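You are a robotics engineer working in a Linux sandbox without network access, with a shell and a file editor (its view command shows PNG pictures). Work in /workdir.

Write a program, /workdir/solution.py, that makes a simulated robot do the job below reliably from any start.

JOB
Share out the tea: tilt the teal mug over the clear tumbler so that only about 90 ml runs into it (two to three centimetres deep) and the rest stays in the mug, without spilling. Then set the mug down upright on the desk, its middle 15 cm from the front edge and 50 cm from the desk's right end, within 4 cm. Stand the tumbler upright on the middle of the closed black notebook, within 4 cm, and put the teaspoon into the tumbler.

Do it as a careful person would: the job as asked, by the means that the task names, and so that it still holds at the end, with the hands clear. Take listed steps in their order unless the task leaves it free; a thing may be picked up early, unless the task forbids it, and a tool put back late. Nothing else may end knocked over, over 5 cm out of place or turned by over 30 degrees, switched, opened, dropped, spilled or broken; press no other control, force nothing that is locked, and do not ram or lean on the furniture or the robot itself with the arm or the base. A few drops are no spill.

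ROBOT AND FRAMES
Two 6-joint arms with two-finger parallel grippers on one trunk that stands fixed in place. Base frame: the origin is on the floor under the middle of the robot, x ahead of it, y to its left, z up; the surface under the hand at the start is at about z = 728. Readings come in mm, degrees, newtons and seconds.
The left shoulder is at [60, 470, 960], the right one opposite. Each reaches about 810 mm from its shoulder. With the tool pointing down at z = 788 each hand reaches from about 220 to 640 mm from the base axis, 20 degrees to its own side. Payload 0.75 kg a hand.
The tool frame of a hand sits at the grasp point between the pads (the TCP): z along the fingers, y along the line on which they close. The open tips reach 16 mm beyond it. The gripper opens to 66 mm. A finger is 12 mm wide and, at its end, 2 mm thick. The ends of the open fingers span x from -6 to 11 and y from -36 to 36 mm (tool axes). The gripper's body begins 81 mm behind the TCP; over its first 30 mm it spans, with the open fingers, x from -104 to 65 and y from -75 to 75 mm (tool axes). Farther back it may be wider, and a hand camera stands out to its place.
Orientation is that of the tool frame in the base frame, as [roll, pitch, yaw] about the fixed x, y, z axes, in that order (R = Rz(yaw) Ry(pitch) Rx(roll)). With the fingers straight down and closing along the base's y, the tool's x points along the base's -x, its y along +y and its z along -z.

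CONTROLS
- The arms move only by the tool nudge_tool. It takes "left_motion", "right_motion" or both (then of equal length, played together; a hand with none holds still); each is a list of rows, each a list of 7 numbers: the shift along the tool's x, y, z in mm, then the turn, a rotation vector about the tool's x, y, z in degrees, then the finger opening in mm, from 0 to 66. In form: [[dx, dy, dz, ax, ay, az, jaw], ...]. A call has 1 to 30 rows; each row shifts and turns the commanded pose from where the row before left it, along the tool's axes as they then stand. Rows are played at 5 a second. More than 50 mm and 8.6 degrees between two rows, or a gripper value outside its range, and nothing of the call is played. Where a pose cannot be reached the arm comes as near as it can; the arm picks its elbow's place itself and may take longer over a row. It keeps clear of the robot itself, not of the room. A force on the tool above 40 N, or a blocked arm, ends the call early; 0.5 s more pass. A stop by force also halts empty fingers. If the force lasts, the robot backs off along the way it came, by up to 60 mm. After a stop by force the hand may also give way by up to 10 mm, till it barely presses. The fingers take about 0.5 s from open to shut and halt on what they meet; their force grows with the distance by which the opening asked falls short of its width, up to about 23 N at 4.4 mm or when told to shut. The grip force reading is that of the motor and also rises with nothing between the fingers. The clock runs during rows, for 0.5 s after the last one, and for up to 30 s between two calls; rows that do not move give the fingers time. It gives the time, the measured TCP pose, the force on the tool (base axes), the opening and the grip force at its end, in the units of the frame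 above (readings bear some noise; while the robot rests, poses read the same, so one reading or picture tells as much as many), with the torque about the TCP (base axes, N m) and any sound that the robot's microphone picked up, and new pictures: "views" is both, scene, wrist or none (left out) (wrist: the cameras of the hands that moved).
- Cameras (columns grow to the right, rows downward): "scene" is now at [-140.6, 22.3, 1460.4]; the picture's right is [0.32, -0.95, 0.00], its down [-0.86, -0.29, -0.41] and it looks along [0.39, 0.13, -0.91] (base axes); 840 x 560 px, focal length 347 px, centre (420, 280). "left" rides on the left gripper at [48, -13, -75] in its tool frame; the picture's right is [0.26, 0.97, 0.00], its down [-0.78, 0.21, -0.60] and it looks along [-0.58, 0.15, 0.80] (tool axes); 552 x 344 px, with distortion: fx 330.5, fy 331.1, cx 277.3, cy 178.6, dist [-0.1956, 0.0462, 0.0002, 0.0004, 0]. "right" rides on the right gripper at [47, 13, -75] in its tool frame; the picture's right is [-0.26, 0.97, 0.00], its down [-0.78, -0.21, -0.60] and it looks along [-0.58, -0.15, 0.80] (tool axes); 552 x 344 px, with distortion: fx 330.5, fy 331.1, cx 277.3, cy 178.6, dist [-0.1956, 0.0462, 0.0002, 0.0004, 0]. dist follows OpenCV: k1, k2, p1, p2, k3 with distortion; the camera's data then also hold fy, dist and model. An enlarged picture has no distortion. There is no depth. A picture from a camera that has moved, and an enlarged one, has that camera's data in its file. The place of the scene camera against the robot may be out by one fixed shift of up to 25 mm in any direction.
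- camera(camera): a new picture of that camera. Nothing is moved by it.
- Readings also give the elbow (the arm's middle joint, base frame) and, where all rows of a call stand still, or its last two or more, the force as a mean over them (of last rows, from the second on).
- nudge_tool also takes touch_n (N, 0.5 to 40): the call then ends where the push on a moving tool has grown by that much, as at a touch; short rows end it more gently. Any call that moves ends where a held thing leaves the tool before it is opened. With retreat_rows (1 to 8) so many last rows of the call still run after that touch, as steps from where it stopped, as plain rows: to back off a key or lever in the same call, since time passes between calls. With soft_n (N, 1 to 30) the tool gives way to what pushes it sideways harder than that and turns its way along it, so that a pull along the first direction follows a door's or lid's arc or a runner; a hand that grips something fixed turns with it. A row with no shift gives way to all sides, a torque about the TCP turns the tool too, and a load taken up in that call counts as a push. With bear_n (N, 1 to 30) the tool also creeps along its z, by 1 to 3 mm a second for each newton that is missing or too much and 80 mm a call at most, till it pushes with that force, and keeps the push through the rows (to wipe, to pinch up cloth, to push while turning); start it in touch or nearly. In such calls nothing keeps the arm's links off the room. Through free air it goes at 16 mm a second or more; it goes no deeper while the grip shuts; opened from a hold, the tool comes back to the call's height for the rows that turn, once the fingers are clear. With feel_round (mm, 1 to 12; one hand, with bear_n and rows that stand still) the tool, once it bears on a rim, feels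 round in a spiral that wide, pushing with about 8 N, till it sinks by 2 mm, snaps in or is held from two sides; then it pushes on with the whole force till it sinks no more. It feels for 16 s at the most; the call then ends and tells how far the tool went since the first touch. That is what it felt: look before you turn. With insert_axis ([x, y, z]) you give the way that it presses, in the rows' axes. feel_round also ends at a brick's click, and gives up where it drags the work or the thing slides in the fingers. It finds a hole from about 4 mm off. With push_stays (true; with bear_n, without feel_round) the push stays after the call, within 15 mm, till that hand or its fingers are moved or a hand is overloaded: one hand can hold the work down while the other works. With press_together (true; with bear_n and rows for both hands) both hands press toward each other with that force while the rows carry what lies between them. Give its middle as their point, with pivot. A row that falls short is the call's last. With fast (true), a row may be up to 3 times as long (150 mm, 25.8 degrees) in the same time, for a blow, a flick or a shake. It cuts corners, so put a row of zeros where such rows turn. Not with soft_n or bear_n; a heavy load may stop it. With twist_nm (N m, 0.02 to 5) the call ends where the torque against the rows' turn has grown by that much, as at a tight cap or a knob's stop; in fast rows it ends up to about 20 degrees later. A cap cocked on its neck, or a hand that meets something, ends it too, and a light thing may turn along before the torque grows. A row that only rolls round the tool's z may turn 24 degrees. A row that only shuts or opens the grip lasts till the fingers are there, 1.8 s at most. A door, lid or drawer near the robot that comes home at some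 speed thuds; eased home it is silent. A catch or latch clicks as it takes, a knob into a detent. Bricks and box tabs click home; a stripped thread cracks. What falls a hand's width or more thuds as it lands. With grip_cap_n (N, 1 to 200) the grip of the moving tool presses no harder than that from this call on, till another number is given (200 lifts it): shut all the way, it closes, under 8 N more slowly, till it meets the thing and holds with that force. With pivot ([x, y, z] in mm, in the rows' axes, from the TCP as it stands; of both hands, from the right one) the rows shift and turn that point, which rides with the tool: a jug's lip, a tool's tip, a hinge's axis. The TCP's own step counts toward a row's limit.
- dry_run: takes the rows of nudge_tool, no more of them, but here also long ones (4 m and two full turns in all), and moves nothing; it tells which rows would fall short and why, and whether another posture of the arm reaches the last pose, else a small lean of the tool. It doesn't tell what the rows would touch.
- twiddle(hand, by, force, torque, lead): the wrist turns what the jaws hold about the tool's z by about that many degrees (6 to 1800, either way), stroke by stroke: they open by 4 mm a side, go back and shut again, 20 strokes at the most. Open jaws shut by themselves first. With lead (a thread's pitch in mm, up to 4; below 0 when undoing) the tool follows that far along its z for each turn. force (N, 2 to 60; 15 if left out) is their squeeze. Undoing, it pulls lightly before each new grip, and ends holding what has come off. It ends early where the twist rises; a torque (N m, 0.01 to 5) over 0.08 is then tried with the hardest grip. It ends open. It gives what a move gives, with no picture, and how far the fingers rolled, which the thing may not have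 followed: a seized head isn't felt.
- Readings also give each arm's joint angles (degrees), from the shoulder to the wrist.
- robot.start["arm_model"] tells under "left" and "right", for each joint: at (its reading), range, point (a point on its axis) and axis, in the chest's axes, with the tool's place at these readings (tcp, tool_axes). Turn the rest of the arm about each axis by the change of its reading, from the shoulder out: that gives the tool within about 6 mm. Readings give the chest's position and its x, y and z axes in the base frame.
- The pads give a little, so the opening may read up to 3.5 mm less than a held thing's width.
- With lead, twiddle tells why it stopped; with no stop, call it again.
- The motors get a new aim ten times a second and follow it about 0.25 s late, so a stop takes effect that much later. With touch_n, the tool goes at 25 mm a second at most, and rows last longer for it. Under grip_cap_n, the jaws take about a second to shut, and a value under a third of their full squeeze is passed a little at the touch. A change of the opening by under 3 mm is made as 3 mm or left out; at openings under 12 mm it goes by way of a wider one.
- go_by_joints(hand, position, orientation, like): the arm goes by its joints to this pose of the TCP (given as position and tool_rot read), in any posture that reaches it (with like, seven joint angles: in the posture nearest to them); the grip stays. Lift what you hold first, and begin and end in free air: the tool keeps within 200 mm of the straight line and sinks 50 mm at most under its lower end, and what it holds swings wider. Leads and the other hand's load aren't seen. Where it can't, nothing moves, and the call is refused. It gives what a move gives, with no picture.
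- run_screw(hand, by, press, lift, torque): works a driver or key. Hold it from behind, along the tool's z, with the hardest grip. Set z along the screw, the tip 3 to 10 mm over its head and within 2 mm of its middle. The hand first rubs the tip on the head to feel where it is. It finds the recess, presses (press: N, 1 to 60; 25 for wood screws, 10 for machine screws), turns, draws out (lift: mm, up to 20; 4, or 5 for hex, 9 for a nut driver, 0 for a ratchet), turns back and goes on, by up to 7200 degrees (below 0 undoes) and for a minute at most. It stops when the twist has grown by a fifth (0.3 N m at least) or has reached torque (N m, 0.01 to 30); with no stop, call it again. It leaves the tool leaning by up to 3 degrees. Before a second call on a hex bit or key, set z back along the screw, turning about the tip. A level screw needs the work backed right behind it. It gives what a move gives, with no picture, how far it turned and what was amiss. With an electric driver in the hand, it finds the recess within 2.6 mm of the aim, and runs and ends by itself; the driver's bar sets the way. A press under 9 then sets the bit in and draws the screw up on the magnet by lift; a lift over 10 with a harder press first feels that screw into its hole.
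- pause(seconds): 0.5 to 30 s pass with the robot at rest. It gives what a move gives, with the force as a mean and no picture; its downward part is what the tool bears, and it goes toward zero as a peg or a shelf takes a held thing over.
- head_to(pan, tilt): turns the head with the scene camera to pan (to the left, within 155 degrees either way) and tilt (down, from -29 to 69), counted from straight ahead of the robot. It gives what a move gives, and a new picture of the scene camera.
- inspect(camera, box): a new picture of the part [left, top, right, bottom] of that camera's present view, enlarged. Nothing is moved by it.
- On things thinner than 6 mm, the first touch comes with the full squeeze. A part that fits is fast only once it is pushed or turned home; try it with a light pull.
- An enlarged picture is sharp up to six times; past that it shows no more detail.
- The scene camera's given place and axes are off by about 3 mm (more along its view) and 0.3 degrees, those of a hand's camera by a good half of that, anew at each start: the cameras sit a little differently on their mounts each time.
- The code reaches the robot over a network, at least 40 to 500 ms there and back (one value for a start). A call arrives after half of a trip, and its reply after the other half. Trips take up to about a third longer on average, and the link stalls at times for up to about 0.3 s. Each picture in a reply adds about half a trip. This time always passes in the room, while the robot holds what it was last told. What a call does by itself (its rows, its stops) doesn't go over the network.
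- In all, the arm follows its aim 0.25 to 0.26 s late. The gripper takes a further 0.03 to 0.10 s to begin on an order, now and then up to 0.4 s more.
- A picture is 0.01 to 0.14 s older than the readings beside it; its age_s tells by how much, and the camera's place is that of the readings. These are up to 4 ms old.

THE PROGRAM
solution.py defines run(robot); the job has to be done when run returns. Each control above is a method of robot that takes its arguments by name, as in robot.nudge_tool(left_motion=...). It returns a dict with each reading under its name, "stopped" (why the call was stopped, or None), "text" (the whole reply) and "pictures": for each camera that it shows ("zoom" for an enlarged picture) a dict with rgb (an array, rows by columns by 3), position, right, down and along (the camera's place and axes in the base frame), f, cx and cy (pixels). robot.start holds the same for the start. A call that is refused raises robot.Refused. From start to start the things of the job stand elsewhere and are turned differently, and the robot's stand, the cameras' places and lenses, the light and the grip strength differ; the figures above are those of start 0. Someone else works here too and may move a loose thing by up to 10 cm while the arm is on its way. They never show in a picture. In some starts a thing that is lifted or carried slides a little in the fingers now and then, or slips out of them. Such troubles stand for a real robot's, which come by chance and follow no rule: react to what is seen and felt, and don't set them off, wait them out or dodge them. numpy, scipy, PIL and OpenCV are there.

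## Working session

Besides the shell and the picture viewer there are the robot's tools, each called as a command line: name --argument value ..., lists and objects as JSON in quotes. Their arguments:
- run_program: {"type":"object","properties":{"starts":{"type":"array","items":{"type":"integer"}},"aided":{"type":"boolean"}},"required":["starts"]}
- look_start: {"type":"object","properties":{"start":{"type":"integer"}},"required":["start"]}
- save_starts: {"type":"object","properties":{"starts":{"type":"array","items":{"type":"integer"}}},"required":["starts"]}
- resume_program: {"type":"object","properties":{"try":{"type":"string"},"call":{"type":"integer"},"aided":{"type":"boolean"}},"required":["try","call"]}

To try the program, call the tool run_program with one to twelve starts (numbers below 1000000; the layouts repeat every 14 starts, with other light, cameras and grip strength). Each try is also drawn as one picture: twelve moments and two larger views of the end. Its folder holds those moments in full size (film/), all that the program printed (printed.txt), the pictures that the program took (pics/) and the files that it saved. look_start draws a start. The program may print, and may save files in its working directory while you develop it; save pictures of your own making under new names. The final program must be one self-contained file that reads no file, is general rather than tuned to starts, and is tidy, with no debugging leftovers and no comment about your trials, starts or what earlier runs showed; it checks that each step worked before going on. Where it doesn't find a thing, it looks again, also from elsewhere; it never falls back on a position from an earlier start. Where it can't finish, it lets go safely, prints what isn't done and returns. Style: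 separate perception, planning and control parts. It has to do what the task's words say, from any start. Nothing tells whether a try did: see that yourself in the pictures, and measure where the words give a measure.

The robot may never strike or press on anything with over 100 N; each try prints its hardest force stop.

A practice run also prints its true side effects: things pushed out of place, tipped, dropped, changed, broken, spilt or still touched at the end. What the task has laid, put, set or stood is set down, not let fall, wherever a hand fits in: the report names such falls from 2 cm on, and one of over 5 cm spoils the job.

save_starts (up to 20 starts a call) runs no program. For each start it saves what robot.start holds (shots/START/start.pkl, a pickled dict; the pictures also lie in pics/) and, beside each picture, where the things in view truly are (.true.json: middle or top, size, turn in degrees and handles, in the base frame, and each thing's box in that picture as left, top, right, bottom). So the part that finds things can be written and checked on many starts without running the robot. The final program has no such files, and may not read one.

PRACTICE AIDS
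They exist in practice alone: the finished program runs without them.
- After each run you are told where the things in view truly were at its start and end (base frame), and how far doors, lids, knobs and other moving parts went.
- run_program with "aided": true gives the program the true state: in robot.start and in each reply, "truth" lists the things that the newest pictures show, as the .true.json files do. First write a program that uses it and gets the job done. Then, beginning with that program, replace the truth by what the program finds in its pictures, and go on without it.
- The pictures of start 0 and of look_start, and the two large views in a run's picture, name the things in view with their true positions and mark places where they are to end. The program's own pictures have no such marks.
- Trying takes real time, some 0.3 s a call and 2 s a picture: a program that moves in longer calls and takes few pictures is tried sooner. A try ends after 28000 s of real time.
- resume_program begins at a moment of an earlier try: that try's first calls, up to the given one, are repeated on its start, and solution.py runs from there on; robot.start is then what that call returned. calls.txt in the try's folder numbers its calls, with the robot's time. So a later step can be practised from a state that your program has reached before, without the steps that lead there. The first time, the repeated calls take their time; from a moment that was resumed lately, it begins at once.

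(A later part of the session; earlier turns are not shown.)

```bash
cd /workdir/dev; cat src/b_view.py; cat src/c_things.py
```

```text
# ======================================================================================
# Perception: pictures and outline fitting
# ======================================================================================

class View:
    """One picture with the pose and lens of its camera."""

    def __init__(self, picture, shift=(0, 0, 0)):
        self.rgb = picture["rgb"].astype(np.float32)
        self.height, self.width = self.rgb.shape[:2]
        self.position = np.asarray(picture["position"], float) + shift
        self.axes = np.array([picture["right"], picture["down"], picture["along"]], float)
        self.focal = np.array([picture["f"], picture.get("fy", picture["f"])])
        self.centre = np.array([picture["cx"], picture["cy"]]) - 0.5
        self.k1, self.k2 = picture["dist"][:2] if "dist" in picture else (0.0, 0.0)
        self.blocked = np.zeros((self.height, self.width), np.uint8)

    def project(self, points):
        local = (points - self.position) @ self.axes.T
        flat = local[..., :2] / np.maximum(local[..., 2:], 1e-3)
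        r2 = np.minimum((flat ** 2).sum(-1, keepdims=True), 2.0)
        return flat * (1 + self.k1 * r2 + self.k2 * r2 ** 2) * self.focal + self.centre

    def on_plane(self, pixels, z):
        """Where the rays of these pixels meet the level plane at height z."""
        flat = bent = (np.asarray(pixels, float) - self.centre) / self.focal
        for _ in range(8):
            r2 = (flat ** 2).sum(-1, keepdims=True)
            flat = bent / (1 + self.k1 * r2 + self.k2 * r2 ** 2)
        ray = flat @ self.axes[:2] + self.axes[2]
        return self.position + ray * (z - self.position[2]) / ray[..., 2:]

    def scale(self, points):
        """Pixels per millimetre at these points."""
        return self.focal[0] / ((points - self.position) @ self.axes[2])

    def silhouette(self, points):
        """The pixels covered by the convex body that these points span."""
        corners = np.clip(self.project(points), -1e4, 1e4).round().astype(np.int32)
        return cv2.fillConvexPoly(np.zeros_like(self.blocked), cv2.convexHull(corners), 1)

    def shows(self, pixels, margin=1):
        inside = ((pixels >= margin) & (pixels <= [self.width - 1 - margin, self.height - 1 - margin])).all(-1)
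        return inside & (sample(self.blocked, pixels) == 0)

    def behind_platform(self, points):
        """Which of these points the platform hides."""
        reach = (PLATFORM_TOP - self.position[2]) / np.minimum(points[..., 2:] - self.position[2], -1e-3)
        crossing = self.position + reach * (points - self.position)
        return (points[..., 2] < PLATFORM_UNDERSIDE) & (crossing[..., 0] < PLATFORM_FRONT + 6) & (np.abs(crossing[..., 1]) < PLATFORM_SIDE + 6)

    def top_view(self, image, centre, size, step, angle=0.0):
        """An image resampled on a level grid (rows along the angle): values, what is seen, points."""
        rows, columns = (np.arange(-half, half + 1) * step for half in (int(s / 2 / step) for s in size))
        points = centre + rows[:, None, None] * heading(angle) + columns[None, :, None] * heading(angle + 90)
        blur = 0.4 * step * abs(self.scale(centre))
        pixels = self.project(points)
        values = sample(cv2.GaussianBlur(image, (0, 0), min(blur, 4.0)) if blur > 0.5 else image, pixels)
        return values, self.shows(pixels) & ~self.behind_platform(points), points

    @cached_property
    def _smooth(self):
        return np.moveaxis(cv2.GaussianBlur(self.rgb, (0, 0), 0.7), -1, 0)

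    @cached_property
    def red(self):
        return np.log(self._smooth[0] + 15)

    @cached_property
    def light(self):
        return np.log(self._smooth.sum(0) + 30)

    @cached_property
    def teal(self):
        r, g, b = self._smooth
        return 3 * ((g + b) / 2 - r) / (r + g + b + 30)

    @cached_property
    def warmth(self):
        """High on wood, low on metal and on anything grey or black."""
        r, _, b = self._smooth
        return (r - b) / (r + b + 40)


def sample(image, pixels):
    pixels = np.clip(pixels, -1e4, 1e4).astype(np.float32)
    if pixels.ndim == 2:
        return sample(image, pixels[None])[0]
    return cv2.remap(image, pixels[..., 0], pixels[..., 1], cv2.INTER_LINEAR, borderMode=cv2.BORDER_REPLICATE)


def ramp(values, low, high):
    return np.clip((values - low) / (high - low), 0, 1)


def correlate(values, template):
    """The mean of the values under a template, at every place."""
    template = (template / template.sum()).astype(np.float32)
    return cv2.filter2D(values.astype(np.float32), -1, template, borderType=cv2.BORDER_CONSTANT)


# A stretch of a thing's outline. The image falls outward across it or, where ridge gives a
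# half width, is darkest on it. It lies pad beyond the points, as the edge of a rounded body does.
Contour = namedtuple("Contour", "points outward image ridge pad", defaults=(0.0, 0.0))
Fit = namedtuple("Fit", "params quality")


def contour_pixels(view, contour):
    """Pixels of a contour and its outward normals in the picture."""
    pixels = view.project(contour.points)
    along = unit(np.gradient(pixels, axis=0) + 1e-9)
    normals = np.stack([along[:, 1], -along[:, 0]], 1)
    away = view.project(contour.points + contour.outward) - pixels
    normals *= np.where((normals * away).sum(1, keepdims=True) < 0, -1, 1)
    return pixels + normals * contour.pad * view.scale(contour.points)[:, None], normals


def search_edges(view, contour, reach):
    """For each contour point, the best edge or ridge along its normal."""
    pixels, normals = contour_pixels(view, contour)
    scale = float(np.clip(np.median(view.scale(contour.points)), 0.1, 8))
    span = max(2, round(2 * contour.ridge * scale)) if contour.ridge else 3
    count = int(2 * max(reach * scale, 2.0)) + span
    offsets = np.arange(-count, count + 1) / 2
    places = pixels[:, None] + offsets[None, :, None] * normals[:, None]
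    profile = cv2.GaussianBlur(sample(contour.image, places), (0, 0), 1.2, sigmaY=0.01)
    inner, middle, outer = profile[:, :-2 * span], profile[:, span:-span], profile[:, 2 * span:]
    response = np.minimum(inner, outer) - middle if contour.ridge else inner - outer
    places, offsets = places[:, span:-span], offsets[span:-span]
    response = response * view.shows(places, 3)
    best = (response * (1 - 0.5 * (offsets / offsets[-1]) ** 2)).argmax(1)
    strength = response[np.arange(len(best)), best]
    near = np.abs(np.arange(len(offsets)) - best[:, None]) <= span
    weight = (np.maximum(response - 0.6 * strength[:, None], 0) + 1e-9) * near
    found = (weight * offsets).sum(1) / weight.sum(1)
    usable = view.shows(pixels, 3) & ~view.behind_platform(contour.points)
    return pixels + found[:, None] * normals, normals, strength, usable


def fit_outline(view, outline, start, spread, reaches, contrast=0.12):
    """Moves a model's outline onto the picture's edges, seeking as far as each reach in turn.

    outline(params) gives the contours, and spread how far each parameter may be from its start.
    The quality is the share of the outline in view that ends on an edge.
    """
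    start, spread = np.asarray(start, float), np.asarray(spread, float)
    params = start.copy()
    for reach in reaches:
        contours = outline(params)
        found, normals, strength, usable = map(np.concatenate, zip(*(search_edges(view, c, reach) for c in contours)))
        weight = ramp(strength, contrast, 2 * contrast) * usable
        scale = abs(float(np.median(view.scale(contours[0].points))))
        noise = max(0.5, 0.2 * reach * scale)

        def misses(p):
            return ((np.concatenate([contour_pixels(view, c)[0] for c in outline(p)]) - found) * normals).sum(1)

        miss, change = misses(params), np.zeros(len(params))
        slope = np.stack([(misses(params + nudge) - miss) / 0.01 for nudge in 0.01 * np.eye(len(params))], 1)
        for _ in range(10):
            trust = weight / (noise ** 2 + (miss + slope @ change) ** 2)
            change = -np.linalg.solve(slope.T @ (trust[:, None] * slope) + np.diag(spread ** -2.0),
                                      slope.T @ (trust * miss) + (params - start) / spread ** 2)
        params = params + change
    agree = (np.abs(misses(params)) < max(1.5, 0.8 * scale)) & (weight > 0.3)
    return Fit(params, agree.sum() / max(usable.sum(), 0.4 * len(usable)))


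def best_fit(fits):
    return max(fits, key=lambda fit: fit.quality)


# ======================================================================================
# Perception: the things
# ======================================================================================

Vessel = namedtuple("Vessel", "rim axis handle", defaults=(UP, None))
Flat = namedtuple("Flat", "centre yaw")
Edge = namedtuple("Edge", "point outward")


def camera_shift(view, guess=(0, 0, 0), spread=(25, 25, 25)):
    """How far the head camera lies from its given place, by the edges of the robot's platform."""
    def outline(shift):
        front = np.linspace([PLATFORM_FRONT, -520, PLATFORM_TOP], [PLATFORM_FRONT, 520, PLATFORM_TOP], 60)
        contours = [Contour(front - shift, heading(0), -view.red)]
        for sign in (-1, 1):
            side = np.linspace([-160, sign * PLATFORM_SIDE, PLATFORM_TOP], [160, sign * PLATFORM_SIDE, PLATFORM_TOP], 50)
            contours.append(Contour(side - shift, heading(90 * sign), -view.red))
        return contours

    fit = fit_outline(view, outline, guess, spread, [45, 25, 12, 6, 3], contrast=0.2)
    return fit.params if fit.quality > 0.4 else None


def mug_outline(view, rim, axis):
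    """The white rim, the two sides and the rounded foot of the mug."""
    toward = view.position - rim
    above = toward @ axis
    toward = toward - above * axis
    nearness = min(MUG_RADIUS / np.linalg.norm(toward), 0.99)
    toward = unit(toward)
    across = np.cross(axis, toward)
    contours = [Contour(*circle(rim - 0.3 * axis, axis, MUG_RADIUS - 0.4), view.red)]
    for sign in (-1, 1):
        outward = nearness * toward + sign * np.sqrt(1 - nearness ** 2) * across
        side = rim + MUG_RADIUS * outward - np.linspace(8, MUG_HEIGHT - 10, 25)[:, None] * axis
        contours.append(Contour(side, outward, view.teal))
    arc = np.linspace(-1, 1, 40)
    arc = arc * np.arccos(nearness) if above > -MUG_HEIGHT else np.pi + arc * np.arccos(-nearness)
    outward = np.cos(arc)[:, None] * toward + np.sin(arc)[:, None] * across
    rounding = 8.0
    foot = rim - (MUG_HEIGHT - rounding) * axis + (MUG_RADIUS - rounding) * outward
    return contours + [Contour(foot, outward - axis, view.teal, pad=rounding)]


def teal_blobs(view, z):
    """Places at height z of the mug-sized teal patches in the picture, the likeliest first."""
    r, g, b = np.moveaxis(view.rgb, -1, 0)
    mask = (view.teal > 0.25) & (g > 0.75 * b) & (b > 0.6 * g) & (g > 40)
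    _, _, stats, centres = cv2.connectedComponentsWithStats(mask.astype(np.uint8))
    places = view.on_plane(centres[1:], z)
    areas = stats[1:, cv2.CC_STAT_AREA] / view.scale(places) ** 2
    return [places[i] for i in np.argsort(-areas) if 1200 < areas[i] < 20000 and np.linalg.norm(places[i, :2]) < 1000]


def find_mug(view, near):
    """The mug standing on the desk near a place."""
    rim = at_height(near, DESK + MUG_HEIGHT)
    fit = best_fit(fit_outline(view, lambda p: mug_outline(view, p, UP), rim + offset, [20, 20, 1], [20, 12, 8, 4, 2, 2])
                   for offset in ([0, 0, 0], [15, 0, 0], [-15, 0, 0]))
    if fit.quality < 0.55:
        return None
    rim = at_height(fit.params, rim[2])
    return Vessel(rim, UP, handle_bearing(view, rim))


def find_held_mug(view, guess):
    """The mug in the air, near a guess of its pose."""
    sway = turn_onto(UP, guess.axis)

    def pose(p):
        return guess.rim + p[:3], turn(sway @ [p[3], p[4], 0]) @ guess.axis

    fit = best_fit(fit_outline(view, lambda p: mug_outline(view, *pose(p)), [*offset, 0, 0, 0], [20, 20, 15, 8, 8],
                               [15, 12, 8, 4, 2, 2]) for offset in ((0, 0), (15, 0), (-15, 0), (0, 15), (0, -15)))
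    return Vessel(*pose(fit.params)) if fit.quality > 0.45 else None


def handle_bearing(view, rim):
    """The way the handle points, from the teal that shows beside the mug's body."""
    body = view.silhouette(np.vstack([circle(rim + z * UP, UP, MUG_RADIUS + 2)[0] for z in (1, 6 - MUG_HEIGHT)]))
    evidence = ((view.teal > 0.12) - np.float32(0.4)) * (body == 0)
    evidence = cv2.GaussianBlur(evidence, (0, 0), 2 * view.scale(rim))
    arc = np.radians(np.linspace(-80, 80, 40))
    radii, drops = MUG_RADIUS + (HANDLE_REACH - 5 - MUG_RADIUS) * np.cos(arc), 44 + 30 * np.sin(arc)
    bearings = np.arange(-180, 180, 3.0)
    handles = rim + radii[None, :, None] * heading(bearings)[:, None] - drops[None, :, None] * UP
    return float(bearings[sample(evidence, view.project(handles)).sum(1).argmax()])


def glass_rim(view, rim, axis):
    return [Contour(*circle(rim, axis, TUMBLER_RADIUS), view.light, ridge=2.0)]


def white_rim(view, rim, axis):
    return [Contour(*circle(rim, axis, MUG_RADIUS), view.red)]


def tea_below_rim(view, rim, bore, drops):
    """How far below a rim the tea stands, from where it meets the far wall."""
    outward = heading(bearing(rim - view.position) + np.linspace(-35, 35, 30))
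    fit = best_fit(fit_outline(view, lambda p: [Contour(rim - p[0] * UP + bore * outward, outward, -view.light)],
                               [drop], [20], [6, 3, 2], contrast=0.15) for drop in drops)
    return float(fit.params[0]) if fit.quality > 0.6 else None


def tea_in_mug(view, mug):
    rim = fit_outline(view, lambda p: mug_outline(view, p, UP), mug.rim, [10, 10, 10], [3, 2, 2]).params
    drop = tea_below_rim(view, rim, MUG_BORE, range(20, 80, 10))
    return None if drop is None else np.pi * MUG_BORE ** 2 * (MUG_DEPTH - drop) / 1000


def tea_in_tumbler(view, tumbler):
    drop = tea_below_rim(view, tumbler.rim, TUMBLER_BORE, range(30, 80, 8))
    return None if drop is None else np.pi * TUMBLER_BORE ** 2 * (TUMBLER_HEIGHT - TUMBLER_FLOOR - drop) / 1000


def dark_rings(view, centre, size):
    """Places around a centre where a thin dark ring of the tumbler's size shows, the best first."""
    margin = int(TUMBLER_RADIUS) + 5
    light, seen, points = view.top_view(view.light, centre, np.add(size, 2 * margin), 1.0)
    light = np.where(seen, light, np.nan)
    rows, columns = np.subtract(light.shape, 2 * margin)

    def shifted(offset):
        row, column = margin + offset[:2].round().astype(int)
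        return light[row:row + rows, column:column + columns]

    score = np.zeros((rows, columns), np.float32)
    for outward in heading(np.arange(0, 360, 6)):
        inner, middle, outer = (shifted(outward * (TUMBLER_RADIUS + d)) for d in (-3, 0, 3))
        score += np.nan_to_num(np.clip(np.minimum(inner, outer) - middle, -0.03, 0.15))
    places = []
    for _ in range(3):
        row, column = np.unravel_index(score.argmax(), score.shape)
        places.append(points[margin + row, margin + column])
        cv2.circle(score, (int(column), int(row)), 8, -9, -1)
    return places


def find_tumbler(view, near, size, floor=DESK):
    """The tumbler standing at the height of a floor, within an area around a place."""
    rim = at_height(near, floor + TUMBLER_HEIGHT)
    fit = best_fit(fit_outline(view, lambda p: glass_rim(view, p, UP), place, [10, 10, 1], [3, 2, 2], contrast=0.06)
                   for place in dark_rings(view, rim, size))
    return Vessel(at_height(fit.params, rim[2])) if fit.quality > 0.45 else None


def find_rim(view, guess, outline, reach):
    """A vessel's rim as a hand's camera sees it, within reach of a guess."""
    sway = turn_onto(UP, guess.axis)

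    def pose(p):
        return guess.rim + p[:3], turn(sway @ [p[3], p[4], 0]) @ guess.axis

    steps = np.arange(-(reach // 10), reach // 10 + 1) * 10
    fit = best_fit(fit_outline(view, lambda p: outline(view, *pose(p)), [*sway @ [a, b, 0], 0, 0], [15, 15, 10, 3, 3],
                               [8, 4, 2, 2], contrast=0.08) for a, b in product(steps, steps))
    return Vessel(*pose(fit.params), guess.handle) if fit.quality > 0.45 else None


def find_held_rim(view, gripped, tool, outline):
    """A vessel in the fingers, which may have slid and swung since it was gripped."""
    def pose(p):
        swing = turn(tool.axes @ [p[3], p[4], 0])
        rim = gripped.rim + tool.axes @ [p[0], p[1], 0] - p[2] * gripped.axis
        return tool.position + swing @ (rim - tool.position), swing @ gripped.axis

    fit = best_fit(fit_outline(view, lambda p: outline(view, *pose(p)), [0, 0, slide, 0, swing], [2, 2, 10, 2, 8], [6, 4, 2, 2], contrast=0.08)
                   for slide, swing in product((0, 10, 20, 30), (0, -14, 14)))
    return Vessel(*pose(fit.params)) if fit.quality > 0.6 else None


def template_grid(half, step, yaw):
    """Coordinates along and across a thing with this yaw, for the cells of a template."""
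    x, y = np.meshgrid(*[np.arange(-int(half / step), int(half / step) + 1) * step] * 2, indexing="ij")
    c, s, _ = heading(yaw)
    return c * x + s * y, c * y - s * x


def best_match(scorer, yaws, points):
    """Score, place and yaw of the best cell that a scorer gives over all yaws."""
    matches = []
    for yaw in yaws:
        score = scorer(yaw)
        matches.append((float(score.max()), points[np.unravel_index(score.argmax(), score.shape)], float(yaw)))
    return max(matches, key=lambda match: match[0])


def find_notebook(view, near, size):
    """The black notebook, within an area around a place."""
    top, step = DESK + NOTEBOOK_THICKNESS, 4.0
    rgb, seen, points = view.top_view(view.rgb, at_height(near, top), np.add(size, 280), step)
    brightness = rgb.max(-1)
    dark = (1 - 2 * ramp(brightness / np.median(brightness[seen]), 0.45, 0.7)) * seen

    def scorer(yaw):
        along, across = template_grid(160, step, yaw)
        beyond = np.maximum(np.abs(along) - NOTEBOOK_LENGTH / 2, np.abs(across) - NOTEBOOK_WIDTH / 2)
        return np.minimum(correlate(dark, beyond < -2), correlate(-dark, (beyond > 4) & (beyond < 20)) + 0.2)

    score, centre, yaw = best_match(scorer, range(0, 180, 4), points)

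    def outline(p):
        contours = []
        for quarter in range(4):
            depth, width = (NOTEBOOK_LENGTH, NOTEBOOK_WIDTH)[::-1 if quarter % 2 else 1]
            outward, along = heading(p[2] + 90 * quarter), heading(p[2] + 90 * quarter + 90)
            side = at_height(p, top) + outward * depth / 2 + np.linspace(-0.45, 0.45, 30)[:, None] * width * along
            contours.append(Contour(side, outward, -view.red))
        return contours

    fit = fit_outline(view, outline, [*centre[:2], yaw], [8, 8, 4], [12, 8, 6])
    return Flat(at_height(fit.params, top), fit.params[2]) if score > 0.5 else None


def spoon_shape(along):
    """Half width and height of the spoon at distances from its middle toward the bowl."""
    handle = np.interp(along, [-70, -67, -62, -45, 0, 18, 26], [0, 3.5, 4.5, 4.3, 2.8, 2.2, 3.5], left=-9, right=-9)
    bowl = 14.3 * np.sqrt(np.maximum(1 - ((along - 47) / 23) ** 2, 0))
    height = np.interp(along, [-70, -50, -20, 10, 25, 70], [2, 3, 8, 13, 11, 8])
    return np.where(along > SPOON_LENGTH / 2, -9, np.where(along > 24, np.maximum(bowl, handle), handle)), height


def find_spoon(view, near, size, yaws=range(0, 360, 5)):
    """The teaspoon on the desk, within an area around a place; its yaw points to the bowl."""
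    step = 1.5
    warmth, seen, points = view.top_view(view.warmth, at_height(near, DESK + 7), np.add(size, 170), step)
    wood = np.percentile(warmth[seen], 70)
    metal = ramp(1 - warmth / wood, 0.15, 0.55)
    metal, bare = metal * seen, (1 - metal) * seen

    def scorer(yaw):
        along, across = template_grid(86, step, yaw)
        beside = np.abs(across) - spoon_shape(along)[0]
        score = 1.0
        for part in (along < 22, along > 26):
            margins = [correlate(bare, part & (beside > 4) & (beside < 11) & (sign * across > 0)) for sign in (-1, 1)]
            score = score * np.maximum(correlate(metal, part & (beside < 0.5)) + np.minimum(*margins) - 1, 0)
        return np.sqrt(score)

    score, centre, yaw = best_match(scorer, yaws, points)

    def outline(p):
        along = np.r_[np.linspace(-69, 22, 40), 47 - 22.8 * np.cos(np.linspace(0.3, np.pi, 30))]
        half_width, height = spoon_shape(along)
        spine = p[:3] + along[:, None] * heading(p[3]) + height[:, None] * UP
        sides = [spine + half_width[:, None] * heading(p[3] + side) for side in (-90, 90)]
        return [Contour(points, points - spine, -view.warmth) for points in sides]

    fit = fit_outline(view, outline, [*centre[:2], DESK, yaw], [6, 6, 2, 4], [5, 3, 2, 2], contrast=0.1 * wood)
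    return Flat(at_height(fit.params, DESK), fit.params[3]) if score > 0.3 and fit.quality > 0.4 else None


def changes(view, before, centre, size, centre_before=None):
    """Where a picture differs from an earlier one, on a level grid of millimetres; and the grid's points."""
    now, seen, points = view.top_view(view.rgb, centre, size, 1.0)
    then, seen_then, _ = before.top_view(before.rgb, centre if centre_before is None else centre_before, size, 1.0)
    ratio = np.log((now + 15) / (then + 15))
    ratio -= np.median(ratio[seen & seen_then], 0)
    return ramp(np.abs(ratio).max(-1), 0.25, 0.5) * (seen & seen_then), points


def find_held_spoon(view, before, frame):
    """The level shift of the held teaspoon's bowl from where a frame puts it, by a picture taken without it."""
    along = np.linspace(0, SPOON_LENGTH / 2, 50)
    half_width, height = spoon_shape(along)
    bowl = frame.position + frame.axes @ [47, 0, 8]
    template = np.zeros((141, 141), np.uint8)
    for x, radius, z in zip(along, half_width, height):
        section = frame.position + np.array([[x, -radius, z], [x, radius, z], [x, 0, z - 0.5 * radius]]) @ frame.axes.T
        cells = view.on_plane(view.project(section), bowl[2]) - bowl + 70
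        cv2.fillConvexPoly(template, cells[:, 1::-1].round().astype(np.int32), 1)
    template = cv2.morphologyEx(template, cv2.MORPH_CLOSE, np.ones((3, 3)))
    beside = cv2.distanceTransform(1 - template, cv2.DIST_L2, 3)
    changed, points = changes(view, before, bowl, (220, 220))
    score = (correlate(changed, template) - correlate(changed, (beside > 3) & (beside < 9)))[70:-70, 70:-70]
    return points[70:-70, 70:-70][np.unravel_index(score.argmax(), score.shape)] - bowl if score.max() > 0.3 else None


def spoon_shows_in(view, tumbler, before, tumbler_before):
    """Whether something has come to stand in the tumbler's tea since an earlier picture."""
    surface, surface_before = (vessel.rim - 0.55 * TUMBLER_HEIGHT * UP for vessel in (tumbler, tumbler_before))
    changed, points = changes(view, before, surface, (120, 120), surface_before)
    inside = np.linalg.norm(points - surface, axis=-1) < TUMBLER_BORE - 3
    return cv2.erode(changed, np.ones((2, 2)))[inside].sum() > 30


def bare_wood(view, near, size, step):
    """The desk top around a place, seen from above: its colours and where it is bare."""
    rgb, seen, _ = view.top_view(view.rgb, at_height(near, DESK), size, step)
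    warmth = (rgb[..., 0] - rgb[..., 2]) / (rgb[..., 0] + rgb[..., 2] + 40)
    wood = seen & (warmth > 0.6 * np.percentile(warmth[seen], 80))
    return rgb, cv2.erode(wood.astype(np.uint8), np.ones((9, 9))) > 0


def wood_grain(view, near):
    """The bearing of the desk's grain, which runs along it, taken toward the robot's right."""
    rgb, wood = bare_wood(view, near, (400, 700), 1.5)
    dx, dy = np.gradient(cv2.GaussianBlur(np.log(rgb.sum(-1) + 30), (0, 0), 1.5))
    slopes = (dx + 1j * dy)[wood]
    return float(np.degrees(np.angle((slopes ** 2 / (np.abs(slopes) ** 2 + 1e-5)).sum())) / 2 - 90)


def edge_lengths(view, centre, size, outward, desk_colour, beyond):
    """For lines square to a bearing: over how many millimetres each has the desk on its inside only."""
    step, band = 2.0, 5
    rgb, seen, points = view.top_view(view.rgb, centre, size, step, outward)
    colour = np.log(rgb + 12) - np.log(desk_colour + 12)
    unlit = cv2.dilate((~seen | (rgb.max(-1) < 0.38 * desk_colour[0])).astype(np.uint8), np.ones((band, 1))) > 0
    tint = np.linalg.norm(colour - colour.mean(-1, keepdims=True), axis=-1)
    desk = ramp(tint, 0.24, 0.14) * ramp(colour.mean(-1), -0.45, -0.25) * ~unlit
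    desk = ramp(cv2.blur(desk, (7, band)), 0.5, 0.9)
    colour, lasting = cv2.blur(colour, (3, band)), 1.0
    for rows in range(band + 1, band + 2 + int(beyond / step), band):
        change = ramp(np.linalg.norm(colour - np.roll(colour, -rows, 0), axis=-1), 0.15, 0.4)
        lasting = np.minimum(lasting, change * (1 - 0.8 * np.roll(desk, -rows, 0)))
    lengths = step * (desk * lasting * ~np.roll(unlit, -band - 1, 0)).sum(1)
    return lengths[:-rows], points[:-rows, points.shape[1] // 2] + (band + 1) / 2 * step * heading(outward)


def find_edge(view, inside, centre, size, outward, beyond):
    """The desk's edge that faces about this bearing: the first clear one in an area around a centre."""
    rgb, wood = bare_wood(view, inside, (250, 400), 2.0)
    if wood.sum() < 300:
        return None
    scans = [(*edge_lengths(view, at_height(centre, DESK), size, outward + swing, np.median(rgb[wood], 0), beyond), outward + swing)
             for swing in range(-6, 7)]
    longest = max(lengths.max() for lengths, _, _ in scans)
    if longest < 70:
        return None
    lines = [(lengths[i], i, points[i], angle) for lengths, points, angle in scans for i in np.flatnonzero(lengths > 0.55 * longest)]
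    first = min(line[1] for line in lines)
    _, _, point, angle = max((line for line in lines if line[1] < first + 20), key=lambda line: line[0])
    return Edge(point, angle)


def aim_by_landmark(view, pivot, seen_at, true_place):
    """Turns a hand's camera about the wrist so that a landmark shows at its true place."""
    correction = turn_onto(unit(seen_at - pivot), unit(true_place - pivot))
    view.position = true_place + correction @ (view.position - seen_at)
    view.axes = view.axes @ correction.T
```

```bash
cd /workdir/dev; cat tracer.py; cat dbg.py; cat t7.py; cat build.py; cat ed.py
```

```text
"""dev wrapper: logs perception results and arm moves to log.txt"""
import sol,numpy as np,traceback,time,pickle,os
np.set_printoptions(precision=1,suppress=True,linewidth=220)
F=None; ST={'call':0,'truth':{},'depth':0}
def log(*a): print(*a,file=F,flush=True)
def fmt(x):
    if isinstance(x,tuple) and hasattr(x,'_fields'):
        if isinstance(x,sol.Vessel): return f"rim{x.rim} tilt {sol.tilt_of(x.axis):.1f}@{sol.bearing(x.axis):.0f} h{x.handle if x.handle is None else round(x.handle)}"
        if isinstance(x,sol.Flat): return f"{x.centre} yaw {x.yaw:.0f}"
        if isinstance(x,sol.Edge): return f"{x.point} out {x.outward:.1f}"
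        if isinstance(x,sol.Grasp): return f"{x.side} face {sol.bearing(x.frame.axes[:,0]):.0f} lean {np.degrees(np.arcsin(sol.compose(x.frame,x.grip).axes[2,0])):.0f}"
    if isinstance(x,float): return f"{x:.1f}"
    return str(x)
Q=[];M=[]
def install():
    fo=sol.fit_outline; bm=sol.best_match
    def f1(*a,**k): r=fo(*a,**k); Q.append(r.quality); return r
    def f2(*a): r=bm(*a); M.append(r[0]); return r
    sol.fit_outline=f1; sol.best_match=f2
    def wrapf(name):
        f=getattr(sol,name)
        def g(*a,**k):
            Q.clear(); M.clear(); r=f(*a,**k)
            log(f"  [{ST['call']}] {name}: {fmt(r)} q={max(Q) if Q else 0:.2f}"+(f" m={M[-1]:.2f}" if M else '')+(f" pic={getattr(a[0],'tag','')}" if isinstance(a[0],sol.View) else '')); return r
        setattr(sol,name,g)
    for n in 'camera_shift find_mug find_held_mug tea_in_mug tea_in_tumbler find_tumbler find_rim find_held_rim find_held_spoon spoon_shows_in find_notebook find_spoon find_edge'.split():
        if hasattr(sol,n): wrapf(n)
    ch=sol.Job.choose
    def choose(s,t,g):
        r=ch(s,t,g); log('  choose',t,len(g),fmt(r)); return r
    sol.Job.choose=choose
    vi=sol.View.__init__
    def vinit(s,p,*a): vi(s,p,*a); s.tag=ST['call']; ST['views'].append((ST['call'],s.position.copy()))
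    sol.View.__init__=vinit
    fl=sol.Arm.follow
    def follow(s,P,*a,**k):
        try: fl(s,P,*a,**k)
        finally:
            w=sol.tool_pose(s.side,P[-1]); log(f"  [{ST['call']}] {s.side[0]} n={len(P)} at {s.tool.position} err {s.tool.position-w.position} w={s.width} t={ST['clock']:.0f}")
    sol.Arm.follow=follow
    for n,f in list(vars(sol.Job).items()):
        if callable(f) and n in 'share_tea pour stand_mug move_mug move_tumbler put_spoon take_spoon take_vessel check_load stand put_back recover sight_mug locate_goal'.split():
            def mk(n,f):
                def g(s,*a,**k):
                    if n not in('check_load','sight_mug'): log(f"{n} [{ST['call']}]",TR())
                    try: r=f(s,*a,**k)
                    except sol.Mishap as e: log('MISHAP in',n,e); raise
                    if n=='check_load' and s.load: log('  grip',s.load.grip.position,s.load.grip.axes[:,2]*57.3,'drift',s.load.drift)
                    if n=='sight_mug': log('  sighted grip',s.load.grip.position,s.load.grip.axes[:,2]*57.3,'drift',s.load.drift)
                    if n=='locate_goal': log('  goal',s.goal)
                    return r
                return g
            setattr(sol.Job,n,mk(n,f))
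def TR():
    return ' '.join(f"{k[:3]}{t['centre']}/{t.get('yaw')}/{t.get('tilt')}" for k,t in ST['truth'].items())
class Spy:
    def __init__(s,robot): s.r=robot; s.start=robot.start; s.Refused=robot.Refused
    def __getattr__(s,n):
        f=getattr(s.r,n)
        def g(**k):
            r=f(**k); ST['call']+=1; ST['clock']=r.get('clock',0)
            for t in r.get('truth') or []:
                if t['name'] in('mug','tumbler','notebook','teaspoon'): ST['truth'][t['name']]=t
            ST['all'].append((ST['call'],n,{a:b for a,b in r.items()}))
            if r.get('stopped'): log('STOPPED',r['stopped'],'|',r['clock'])
            return r
        return g
def run(robot):
    global F
    F=open('log.txt','w'); ST['views']=[]; ST['all']=[]; ST['clock']=0; install()
    try: sol.run(Spy(robot))
    except Exception: log(traceback.format_exc()); print(traceback.format_exc()[-300:])
    finally: pickle.dump(dict(calls=ST['all'],views=dict(ST['views'])),open('trace.pkl','wb'))
import sol,numpy as np,cv2,json,glob,pickle,time
from sol import *
from mont import mont
np.set_printoptions(precision=1,suppress=True,linewidth=200)
FITS=[]; MATCH=[]
_fo=sol.fit_outline; _bm=sol.best_match
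def fo(view,outline,*a,**k):
    f=_fo(view,outline,*a,**k); FITS.append((view,outline,f)); return f
def bm(*a):
    m=_bm(*a); MATCH.append(m); return m
sol.fit_outline=fo; sol.best_match=bm
def last():
    "best fit since last call"
    b=max(FITS,key=lambda e:e[2].quality); FITS.clear(); return b
def draw(e,crop=0,z=1):
    view,outline,f=e
    im=cv2.resize(view.rgb[:,:,::-1].astype(np.uint8),None,fx=z,fy=z,interpolation=cv2.INTER_CUBIC)
    U=np.concatenate([contour_pixels(view,c)[0] for c in outline(f.params)])
    for u in U:
        if view.shows(u): cv2.circle(im,tuple(np.round(((u+.5)*z-.5)*16).astype(int)),14,(0,255,0),-1,cv2.LINE_AA,4)
    if crop:
        c=((U.min(0)+U.max(0))/2*z).astype(int); im=cv2.getRectSubPix(im,(crop,crop),(float(c[0]),float(c[1])))
    cv2.putText(im,'%.2f'%f.quality,(3,im.shape[0]-5),0,0.5,(0,255,255),1)
    return im
def pic(f):
    p=json.load(open(f[:-4]+'.json')); p['rgb']=cv2.imread(f)[:,:,::-1].copy(); return p
def trace(run):
    d=pickle.load(open(f'/workdir/runs/{run}/trace.pkl','rb')); return {n:(name,r) for n,name,r in d['calls']},d['views']
def reading(C,n,side):
    while side+'_position' not in C[n][1]: n-=1
    r=C[n][1]; return Pose(np.array(r[side+'_position'],float),Rotation.from_euler('xyz',r[side+'_tool_rot'],degrees=True).as_matrix()),r[side+'_width']
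def truth(C,n,name):
    while n>0:
        for t in C[n][1].get('truth') or []:
            if t['name']==name: return t
        n-=1
def toolview(C,n,side):
    v=View(C[n][1]['pictures'][side]); t,w=reading(C,n,side)
    v.position=t.axes.T@(v.position-t.position); v.axes=v.axes@t.axes; return v,w
def handview(C,n,side):
    v=View(C[n][1]['pictures'][side]); t,w=reading(C,n,side)
    for sign in (-1,1): v.blocked|=v.silhouette(t.position+((FINGER+[0,w/2,0])*[1,sign,1])@t.axes.T)
    return v,t,w
def drawm(e,**k):
    im=draw(e,**k); c,_=cv2.findContours(e[0].blocked,cv2.RETR_LIST,cv2.CHAIN_APPROX_SIMPLE); cv2.drawContours(im,c,-1,(0,0,255),1); return im
def grid(ims,cols,w=552,out='/tmp/a.png'):
    ims=[cv2.resize(i,(w,int(i.shape[0]*w/i.shape[1])),interpolation=cv2.INTER_AREA) for i in ims]; h=max(i.shape[0] for i in ims)
    ims=[cv2.copyMakeBorder(i,0,h-i.shape[0],0,0,0) for i in ims]
    while len(ims)%cols: ims.append(ims[0]*0)
    cv2.imwrite(out,np.vstack([np.hstack(ims[i:i+cols]) for i in range(0,len(ims),cols)]))

def headview(C,V,n):
    p=list(C[n][1]['pictures'].values())[0]; return View(p,V[n]-np.array(p['position']))
from dbg import *
import sys
C,_=trace(sys.argv[1]); a,b=int(sys.argv[2]),int(sys.argv[3]); s=sys.argv[4]
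for n,(name,r) in C.items():
    if a<=n<=b and name=='nudge_tool':
        print(n,r[s+'_position'],r[s+'_tool_rot'],'F',r[s+'_force'],'T',r[s+'_torque'],r[s+'_width'],'q',r[s+'_joint angles'])
import glob,sys
src=''.join(open(f).read() for f in sorted(glob.glob('/workdir/dev/src/[a-z]_*.py'))).rstrip()+'\n'
open('/workdir/dev/sol.py','w').write(src)
if len(sys.argv)>1: open('/workdir/solution.py','w').write(src)
print(src.count('\n'),'lines')
def sub(p,old,new):
    p='/workdir/dev/src/'+p; s=open(p).read(); assert s.count(old)==1,(p,old[:60],s.count(old)); open(p,'w').write(s.replace(old,new))
def between(p,a,b,new):
    p='/workdir/dev/src/'+p; s=open(p).read(); i=s.index(a); j=s.index(b,i) if b else len(s); open(p,'w').write(s[:i]+new+s[j:])
```

run_program --starts '[2,3,4,9]' --aided true

```text
start 2: the program ran to its end; ended at 316 s after 164 calls; force stops 0; side effects: none; picture: runs/016_start2/film.png
truly, at the start (base frame, mm): mug middle [302.0, -214.0, 775.0], turned 112.0 degrees; tumbler middle [307.0, -40.0, 774.0], turned 133.0 degrees; desk front top [335.0, -100.0, 728.0], turned -90.0 degrees; notebook middle [383.0, 137.0, 734.0], turned -100.0 degrees; teaspoon middle [364.0, 315.0, 735.0], turned 103.0 degrees; altgr key middle [530.0, 73.0, 736.0], slid to -0.0 (shut 0.0, open 2.0); menu key middle [531.0, 50.0, 736.0], slid to -0.0 (shut 0.0, open 2.0); memory card middle [496.0, -168.0, 729.0], turned -78.0 degrees; space bar middle [529.0, 143.0, 736.0], slid to -0.0 (shut 0.0, open 2.0); right ctrl key middle [531.0, 27.0, 736.0], slid to -0.0 (shut 0.0, open 2.0); left key middle [532.0, 1.0, 736.0], slid to -0.0 (shut 0.0, open 2.0); point key middle [549.0, 82.0, 738.0], slid to -0.0 (shut 0.0, open 2.0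); comma key middle [549.0, 99.0, 738.0], slid to -0.0 (shut 0.0, open 2.0); slash key middle [549.0, 64.0, 738.0], slid to -0.0 (shut 0.0, open 2.0); m key middle [548.0, 117.0, 738.0], slid to -0.0 (shut 0.0, open 2.0); n key middle [548.0, 135.0, 738.0], slid to -0.0 (shut 0.0, open 2.0)
truly, at the end (base frame, mm): mug middle [354.0, -281.0, 775.0], turned -148.0 degrees; tumbler middle [378.0, 137.0, 787.0], turned 150.0 degrees; desk front top [335.0, -100.0, 728.0], turned -90.0 degrees; notebook middle [383.0, 137.0, 734.0], turned -100.0 degrees; teaspoon middle [371.0, 125.0, 810.0], turned 72.0 degrees; microfibre cloth middle [379.0, 694.0, 731.0], its own corners [[214.0, 864.0, 731.0], [212.0, 540.0, 732.0], [535.0, 532.0, 731.0], [537.0, 855.0, 733.0]], 100% lying open; condenser microphone middle [550.0, -530.0, 738.0], turned 87.0 degrees; headphone volume knob middle [668.0, -490.0, 849.0], turned to 0.0 degrees (shut 0.0, open 270.0); wireless mouse middle [595.0, -338.0, 752.0], turned -104.0 degrees; main volume knob middle [673.0, -461.0, 842.0], turned to 45.0 degrees (shut 0.0, open 270.0); mouse pad middle [580.0, -346.0, 729.0], turned -98.0 degrees; right mouse button middle [619.0, -360.0, 762.0], slid to -0.0 (shut 0.0, open 1.0); headphone plug middle [678.0, -492.0, 822.0], turned -100.0 degrees; monitor mix knob middle [686.0, -392.0, 848.0], turned to 135.0 degrees (shut 0.0, open 270.0); input two gain knob middle [689.0, -373.0, 849.0], turned to 0.0 degrees (shut 0.0, open 270.0); input two release tab middle [693.0, -352.0, 857.0], turned to -0.0 degrees (shut 0.0, open 30.0)
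truly, parts that move: altgr key slides from 0 (shut) to 2 (open) mm: -0 at the start, -0 to -0 on the way, -0 at the end; menu key slides from 0 (shut) to 2 (open) mm: -0 at the start, -0 to -0 on the way, -0 at the end; space bar slides from 0 (shut) to 2 (open) mm: -0 at the start, -0 to -0 on the way, -0 at the end; right ctrl key slides from 0 (shut) to 2 (open) mm: -0 at the start, -0 to -0 on the way, -0 at the end; left key slides from 0 (shut) to 2 (open) mm: -0 at the start, -0 to -0 on the way, -0 at the end; point key slides from 0 (shut) to 2 (open) mm: -0 at the start, -0 to -0 on the way, -0 at the end; comma key slides from 0 (shut) to 2 (open) mm: -0 at the start, -0 to -0 on the way, -0 at the end; slash key slides from 0 (shut) to 2 (open) mm: -0 at the start, -0 to -0 on the way, -0 at the end
The tumbler holds 93 ml.
While putting the teaspoon into the tumbler: the teaspoon is not where it was.
While setting down the mug: the tumbler is not to be found.
The job is done.

start 3: the program ran to its end; ended at 485 s after 261 calls; force stops 0; side effects: none; picture: runs/016_start3/film.png
truly, at the start (base frame, mm): mug middle [407.0, -176.0, 775.0], turned 176.0 degrees; tumbler middle [445.0, -37.0, 774.0], turned 7.0 degrees; desk front top [385.0, -100.0, 728.0], turned -90.0 degrees; notebook middle [378.0, 135.0, 734.0], turned 93.0 degrees; teaspoon middle [452.0, 296.0, 735.0], turned -56.0 degrees
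truly, at the end (base frame, mm): mug middle [416.0, -281.0, 775.0], turned -8.0 degrees; tumbler middle [379.0, 137.0, 787.0], turned 26.0 degrees; desk front top [385.0, -100.0, 728.0], turned -90.0 degrees; notebook middle [378.0, 135.0, 734.0], turned 93.0 degrees; teaspoon middle [372.0, 126.0, 809.0], turned 59.0 degrees; microfibre cloth middle [429.0, 694.0, 731.0], its own corners [[264.0, 864.0, 731.0], [262.0, 540.0, 732.0], [585.0, 532.0, 731.0], [587.0, 855.0, 733.0]], 100% lying open; condenser microphone middle [600.0, -530.0, 738.0], turned 87.0 degrees
truly, parts that move: right speaker power switch turns from -11 (shut) to 11 (open) degrees: -11 at the start, -11 to -11 on the way, -11 at the end; monitor power button slides from 0 (shut) to 2 (open) mm: -0 at the start, -0 to -0 on the way, -0 at the end; right mouse button slides from 0 (shut) to 1 (open) mm: -0 at the start, -0 to -0 on the way, -0 at the end; scroll wheel turns from 0 (shut) to 360 (open) degrees: 0 at the start, 0 to 0 on the way, 0 at the end; left mouse button slides from 0 (shut) to 1 (open) mm: -0 at the start, -0 to -0 on the way, -0 at the end; input two gain knob turns from 0 (shut) to 270 (open) degrees: 0 at the start, 0 to 0 on the way, 0 at the end; monitor mix knob turns from 0 (shut) to 270 (open) degrees: 135 at the start, 135 to 135 on the way, 135 at the end; input one gain knob turns from 0 (shut) to 270 (open) degrees: 0 at the start, 0 to 0 on the way, 0 at the end
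While sharing the tea: the mug is not to be seen in the hand.
While sharing the tea: the right arm was stopped in row 9 (right hand): the held thing left the tool.
While sharing the tea: the mug is not to be seen in the hand.
The tumbler holds 87 ml.
While putting the teaspoon into the tumbler: the left arm was stopped in row 8 (left hand): the held thing left the tool.
The job is done.

start 4: the program ran to its end; ended at 302 s after 160 calls; force stops 0; side effects: none; picture: runs/016_start4/film.png
truly, at the start (base frame, mm): mug middle [366.0, -262.0, 775.0], turned -95.0 degrees; tumbler middle [286.0, -134.0, 774.0], turned 113.0 degrees; desk front top [335.0, -100.0, 728.0], turned -90.0 degrees; notebook middle [387.0, 112.0, 734.0], turned -180.0 degrees; teaspoon middle [308.0, 350.0, 735.0], turned -27.0 degrees; memory card middle [496.0, -168.0, 729.0], turned -78.0 degrees; monitor power button middle [671.0, -215.0, 868.0], slid to -0.0 (shut 0.0, open 2.0); altgr key middle [530.0, 73.0, 736.0], slid to -0.0 (shut 0.0, open 2.0); menu key middle [531.0, 50.0, 736.0], slid to -0.0 (shut 0.0, open 2.0); space bar middle [529.0, 143.0, 736.0], slid to -0.0 (shut 0.0, open 2.0); enter key middle [534.0, -110.0, 736.0], slid to -0.0 (shut 0.0, open 2.0); right ctrl key middle [531.0, 27.0, 736.0], slid to -0.0 (shut 0.0, open 2.0); comma key middle [549.0, 99.0, 738.0], slid to -0.0 (shut 0.0, open 2.0); point key middle [549.0, 82.0, 738.0], slid to -0.0 (shut 0.0, open 2.0); m key middle [548.0, 117.0, 738.0], slid to -0.0 (shut 0.0, open 2.0); slash key middle [549.0, 64.0, 738.0], slid to -0.0 (shut 0.0, open 2.0)
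truly, at the end (base frame, mm): mug middle [358.0, -277.0, 775.0], turned 174.0 degrees; tumbler middle [388.0, 112.0, 787.0], turned 149.0 degrees; desk front top [335.0, -100.0, 728.0], turned -90.0 degrees; notebook middle [387.0, 112.0, 734.0], turned -180.0 degrees; teaspoon middle [378.0, 103.0, 808.0], turned 51.0 degrees; microfibre cloth middle [379.0, 694.0, 731.0], its own corners [[214.0, 864.0, 731.0], [212.0, 540.0, 732.0], [535.0, 532.0, 731.0], [537.0, 855.0, 733.0]], 100% lying open; condenser microphone middle [550.0, -530.0, 738.0], turned 87.0 degrees; headphone volume knob middle [668.0, -490.0, 849.0], turned to 0.0 degrees (shut 0.0, open 270.0); main volume knob middle [673.0, -461.0, 842.0], turned to 45.0 degrees (shut 0.0, open 270.0); wireless mouse middle [595.0, -338.0, 752.0], turned -104.0 degrees; mouse pad middle [580.0, -346.0, 729.0], turned -98.0 degrees; right mouse button middle [619.0, -360.0, 762.0], slid to -0.0 (shut 0.0, open 1.0); headphone plug middle [678.0, -492.0, 822.0], turned -100.0 degrees; monitor mix knob middle [686.0, -392.0, 848.0], turned to 135.0 degrees (shut 0.0, open 270.0); floppy disk middle [595.0, 605.0, 730.0], turned -84.0 degrees
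truly, parts that move: monitor power button slides from 0 (shut) to 2 (open) mm: -0 at the start, -0 to -0 on the way, -0 at the end; altgr key slides from 0 (shut) to 2 (open) mm: -0 at the start, -0 to -0 on the way, -0 at the end; menu key slides from 0 (shut) to 2 (open) mm: -0 at the start, -0 to -0 on the way, -0 at the end; space bar slides from 0 (shut) to 2 (open) mm: -0 at the start, -0 to -0 on the way, -0 at the end; enter key slides from 0 (shut) to 2 (open) mm: -0 at the start, -0 to -0 on the way, -0 at the end; right ctrl key slides from 0 (shut) to 2 (open) mm: -0 at the start, -0 to -0 on the way, -0 at the end; comma key slides from 0 (shut) to 2 (open) mm: -0 at the start, -0 to -0 on the way, -0 at the end; point key slides from 0 (shut) to 2 (open) mm: -0 at the start, -0 to -0 on the way, -0 at the end
The tumbler holds 100 ml.
The job is done.

start 9: the program ran to its end; ended at 459 s after 261 calls; force stops 0; side effects: spilled 5 ml or g; something was spilt; mug was let fall 4 cm into its place; picture: runs/016_start9/film.png
truly, at the start (base frame, mm): mug middle [297.0, -211.0, 775.0], turned 41.0 degrees; tumbler middle [433.0, -158.0, 774.0], turned 177.0 degrees; desk front top [378.0, -95.0, 728.0], turned -135.0 degrees; notebook middle [483.0, 35.0, 734.0], turned 38.0 degrees; teaspoon middle [639.0, 270.0, 735.0], turned 128.0 degrees; right speaker power switch middle [344.0, -603.0, 1109.0], turned to -11.0 degrees (shut -11.0, open 11.0); monitor power button middle [535.0, -415.0, 868.0], slid to -0.0 (shut 0.0, open 2.0); input two release tab middle [453.0, -527.0, 857.0], turned to -0.0 degrees (shut 0.0, open 30.0); input one gain knob middle [471.0, -514.0, 849.0], turned to 0.0 degrees (shut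 0.0, open 270.0); input two gain knob middle [436.0, -539.0, 849.0], turned to 0.0 degrees (shut 0.0, open 270.0); monitor mix knob middle [420.0, -550.0, 848.0], turned to 135.0 degrees (shut 0.0, open 270.0); left mouse button middle [422.0, -465.0, 762.0], slid to -0.0 (shut 0.0, open 1.0); memory card middle [444.0, -257.0, 729.0], turned -123.0 degrees; wireless mouse middle [394.0, -448.0, 752.0], turned -149.0 degrees; scroll wheel middle [409.0, -473.0, 760.0], turned to 0.0 degrees (shut 0.0, open 360.0); right mouse button middle [396.0, -481.0, 762.0], slid to -0.0 (shut 0.0, open 1.0)
truly, at the end (base frame, mm): mug middle [243.0, -154.0, 775.0], turned 13.0 degrees; tumbler middle [433.0, -158.0, 774.0], turned 177.0 degrees; desk front top [378.0, -95.0, 728.0], turned -135.0 degrees; notebook middle [483.0, 35.0, 734.0], turned 38.0 degrees; teaspoon middle [639.0, 270.0, 735.0], turned 128.0 degrees; right speaker power switch middle [344.0, -603.0, 1109.0], turned to -11.0 degrees (shut -11.0, open 11.0); monitor mix knob middle [420.0, -550.0, 848.0], turned to 135.0 degrees (shut 0.0, open 270.0); input two gain knob middle [436.0, -539.0, 849.0], turned to 0.0 degrees (shut 0.0, open 270.0); main volume knob middle [362.0, -590.0, 842.0], turned to 45.0 degrees (shut 0.0, open 270.0); headphone volume knob middle [338.0, -607.0, 849.0], turned to 0.0 degrees (shut 0.0, open 270.0); input one gain knob middle [471.0, -514.0, 849.0], turned to 0.0 degrees (shut 0.0, open 270.0); headphone plug middle [344.0, -615.0, 822.0], turned -145.0 degrees; monitor power button middle [535.0, -415.0, 868.0], slid to -0.0 (shut 0.0, open 2.0); right mouse button middle [396.0, -481.0, 762.0], slid to -0.0 (shut 0.0, open 1.0); scroll wheel middle [409.0, -473.0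, 760.0], turned to 0.0 degrees (shut 0.0, open 360.0); left mouse button middle [422.0, -465.0, 762.0], slid to -0.0 (shut 0.0, open 1.0)
truly, parts that move: right speaker power switch turns from -11 (shut) to 11 (open) degrees: -11 at the start, -11 to -11 on the way, -11 at the end; monitor power button slides from 0 (shut) to 2 (open) mm: -0 at the start, -0 to -0 on the way, -0 at the end; input two release tab turns from 0 (shut) to 30 (open) degrees: -0 at the start, -0 to -0 on the way, -0 at the end; input one gain knob turns from 0 (shut) to 270 (open) degrees: 0 at the start, 0 to 0 on the way, 0 at the end; input two gain knob turns from 0 (shut) to 270 (open) degrees: 0 at the start, 0 to 0 on the way, 0 at the end; monitor mix knob turns from 0 (shut) to 270 (open) degrees: 135 at the start, 135 to 135 on the way, 135 at the end; left mouse button slides from 0 (shut) to 1 (open) mm: -0 at the start, -0 to -0 on the way, -0 at the end; scroll wheel turns from 0 (shut) to 360 (open) degrees: 0 at the start, 0 to 0 on the way, 0 at the end
While sharing the tea: the right arm was stopped in row 10 (right hand): the held thing left the tool.
While sharing the tea: the right arm was stopped in row 10 (right hand): the held thing left the tool.
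While sharing the tea: the mug is not to be found.
While sharing the tea: the mug is not to be found.
While sharing the tea: the mug is not to be found.
While sharing the tea: the mug is not to be found.
While sharing the tea: the mug is not to be found.
While sharing the tea: the mug is not to be found.
While sharing the tea: the mug is not to be found.
While sharing the tea: the mug is not to be found.
While sharing the tea: the mug is not to be found.
While sharing the tea: the mug is not to be found.
While sharing the tea: the mug is not to be found.
While sharing the tea: the mug is not to be found.
Not done: sharing the tea, setting down the mug, standing the tumbler on the notebook, putting the teaspoon into the tumbler
```

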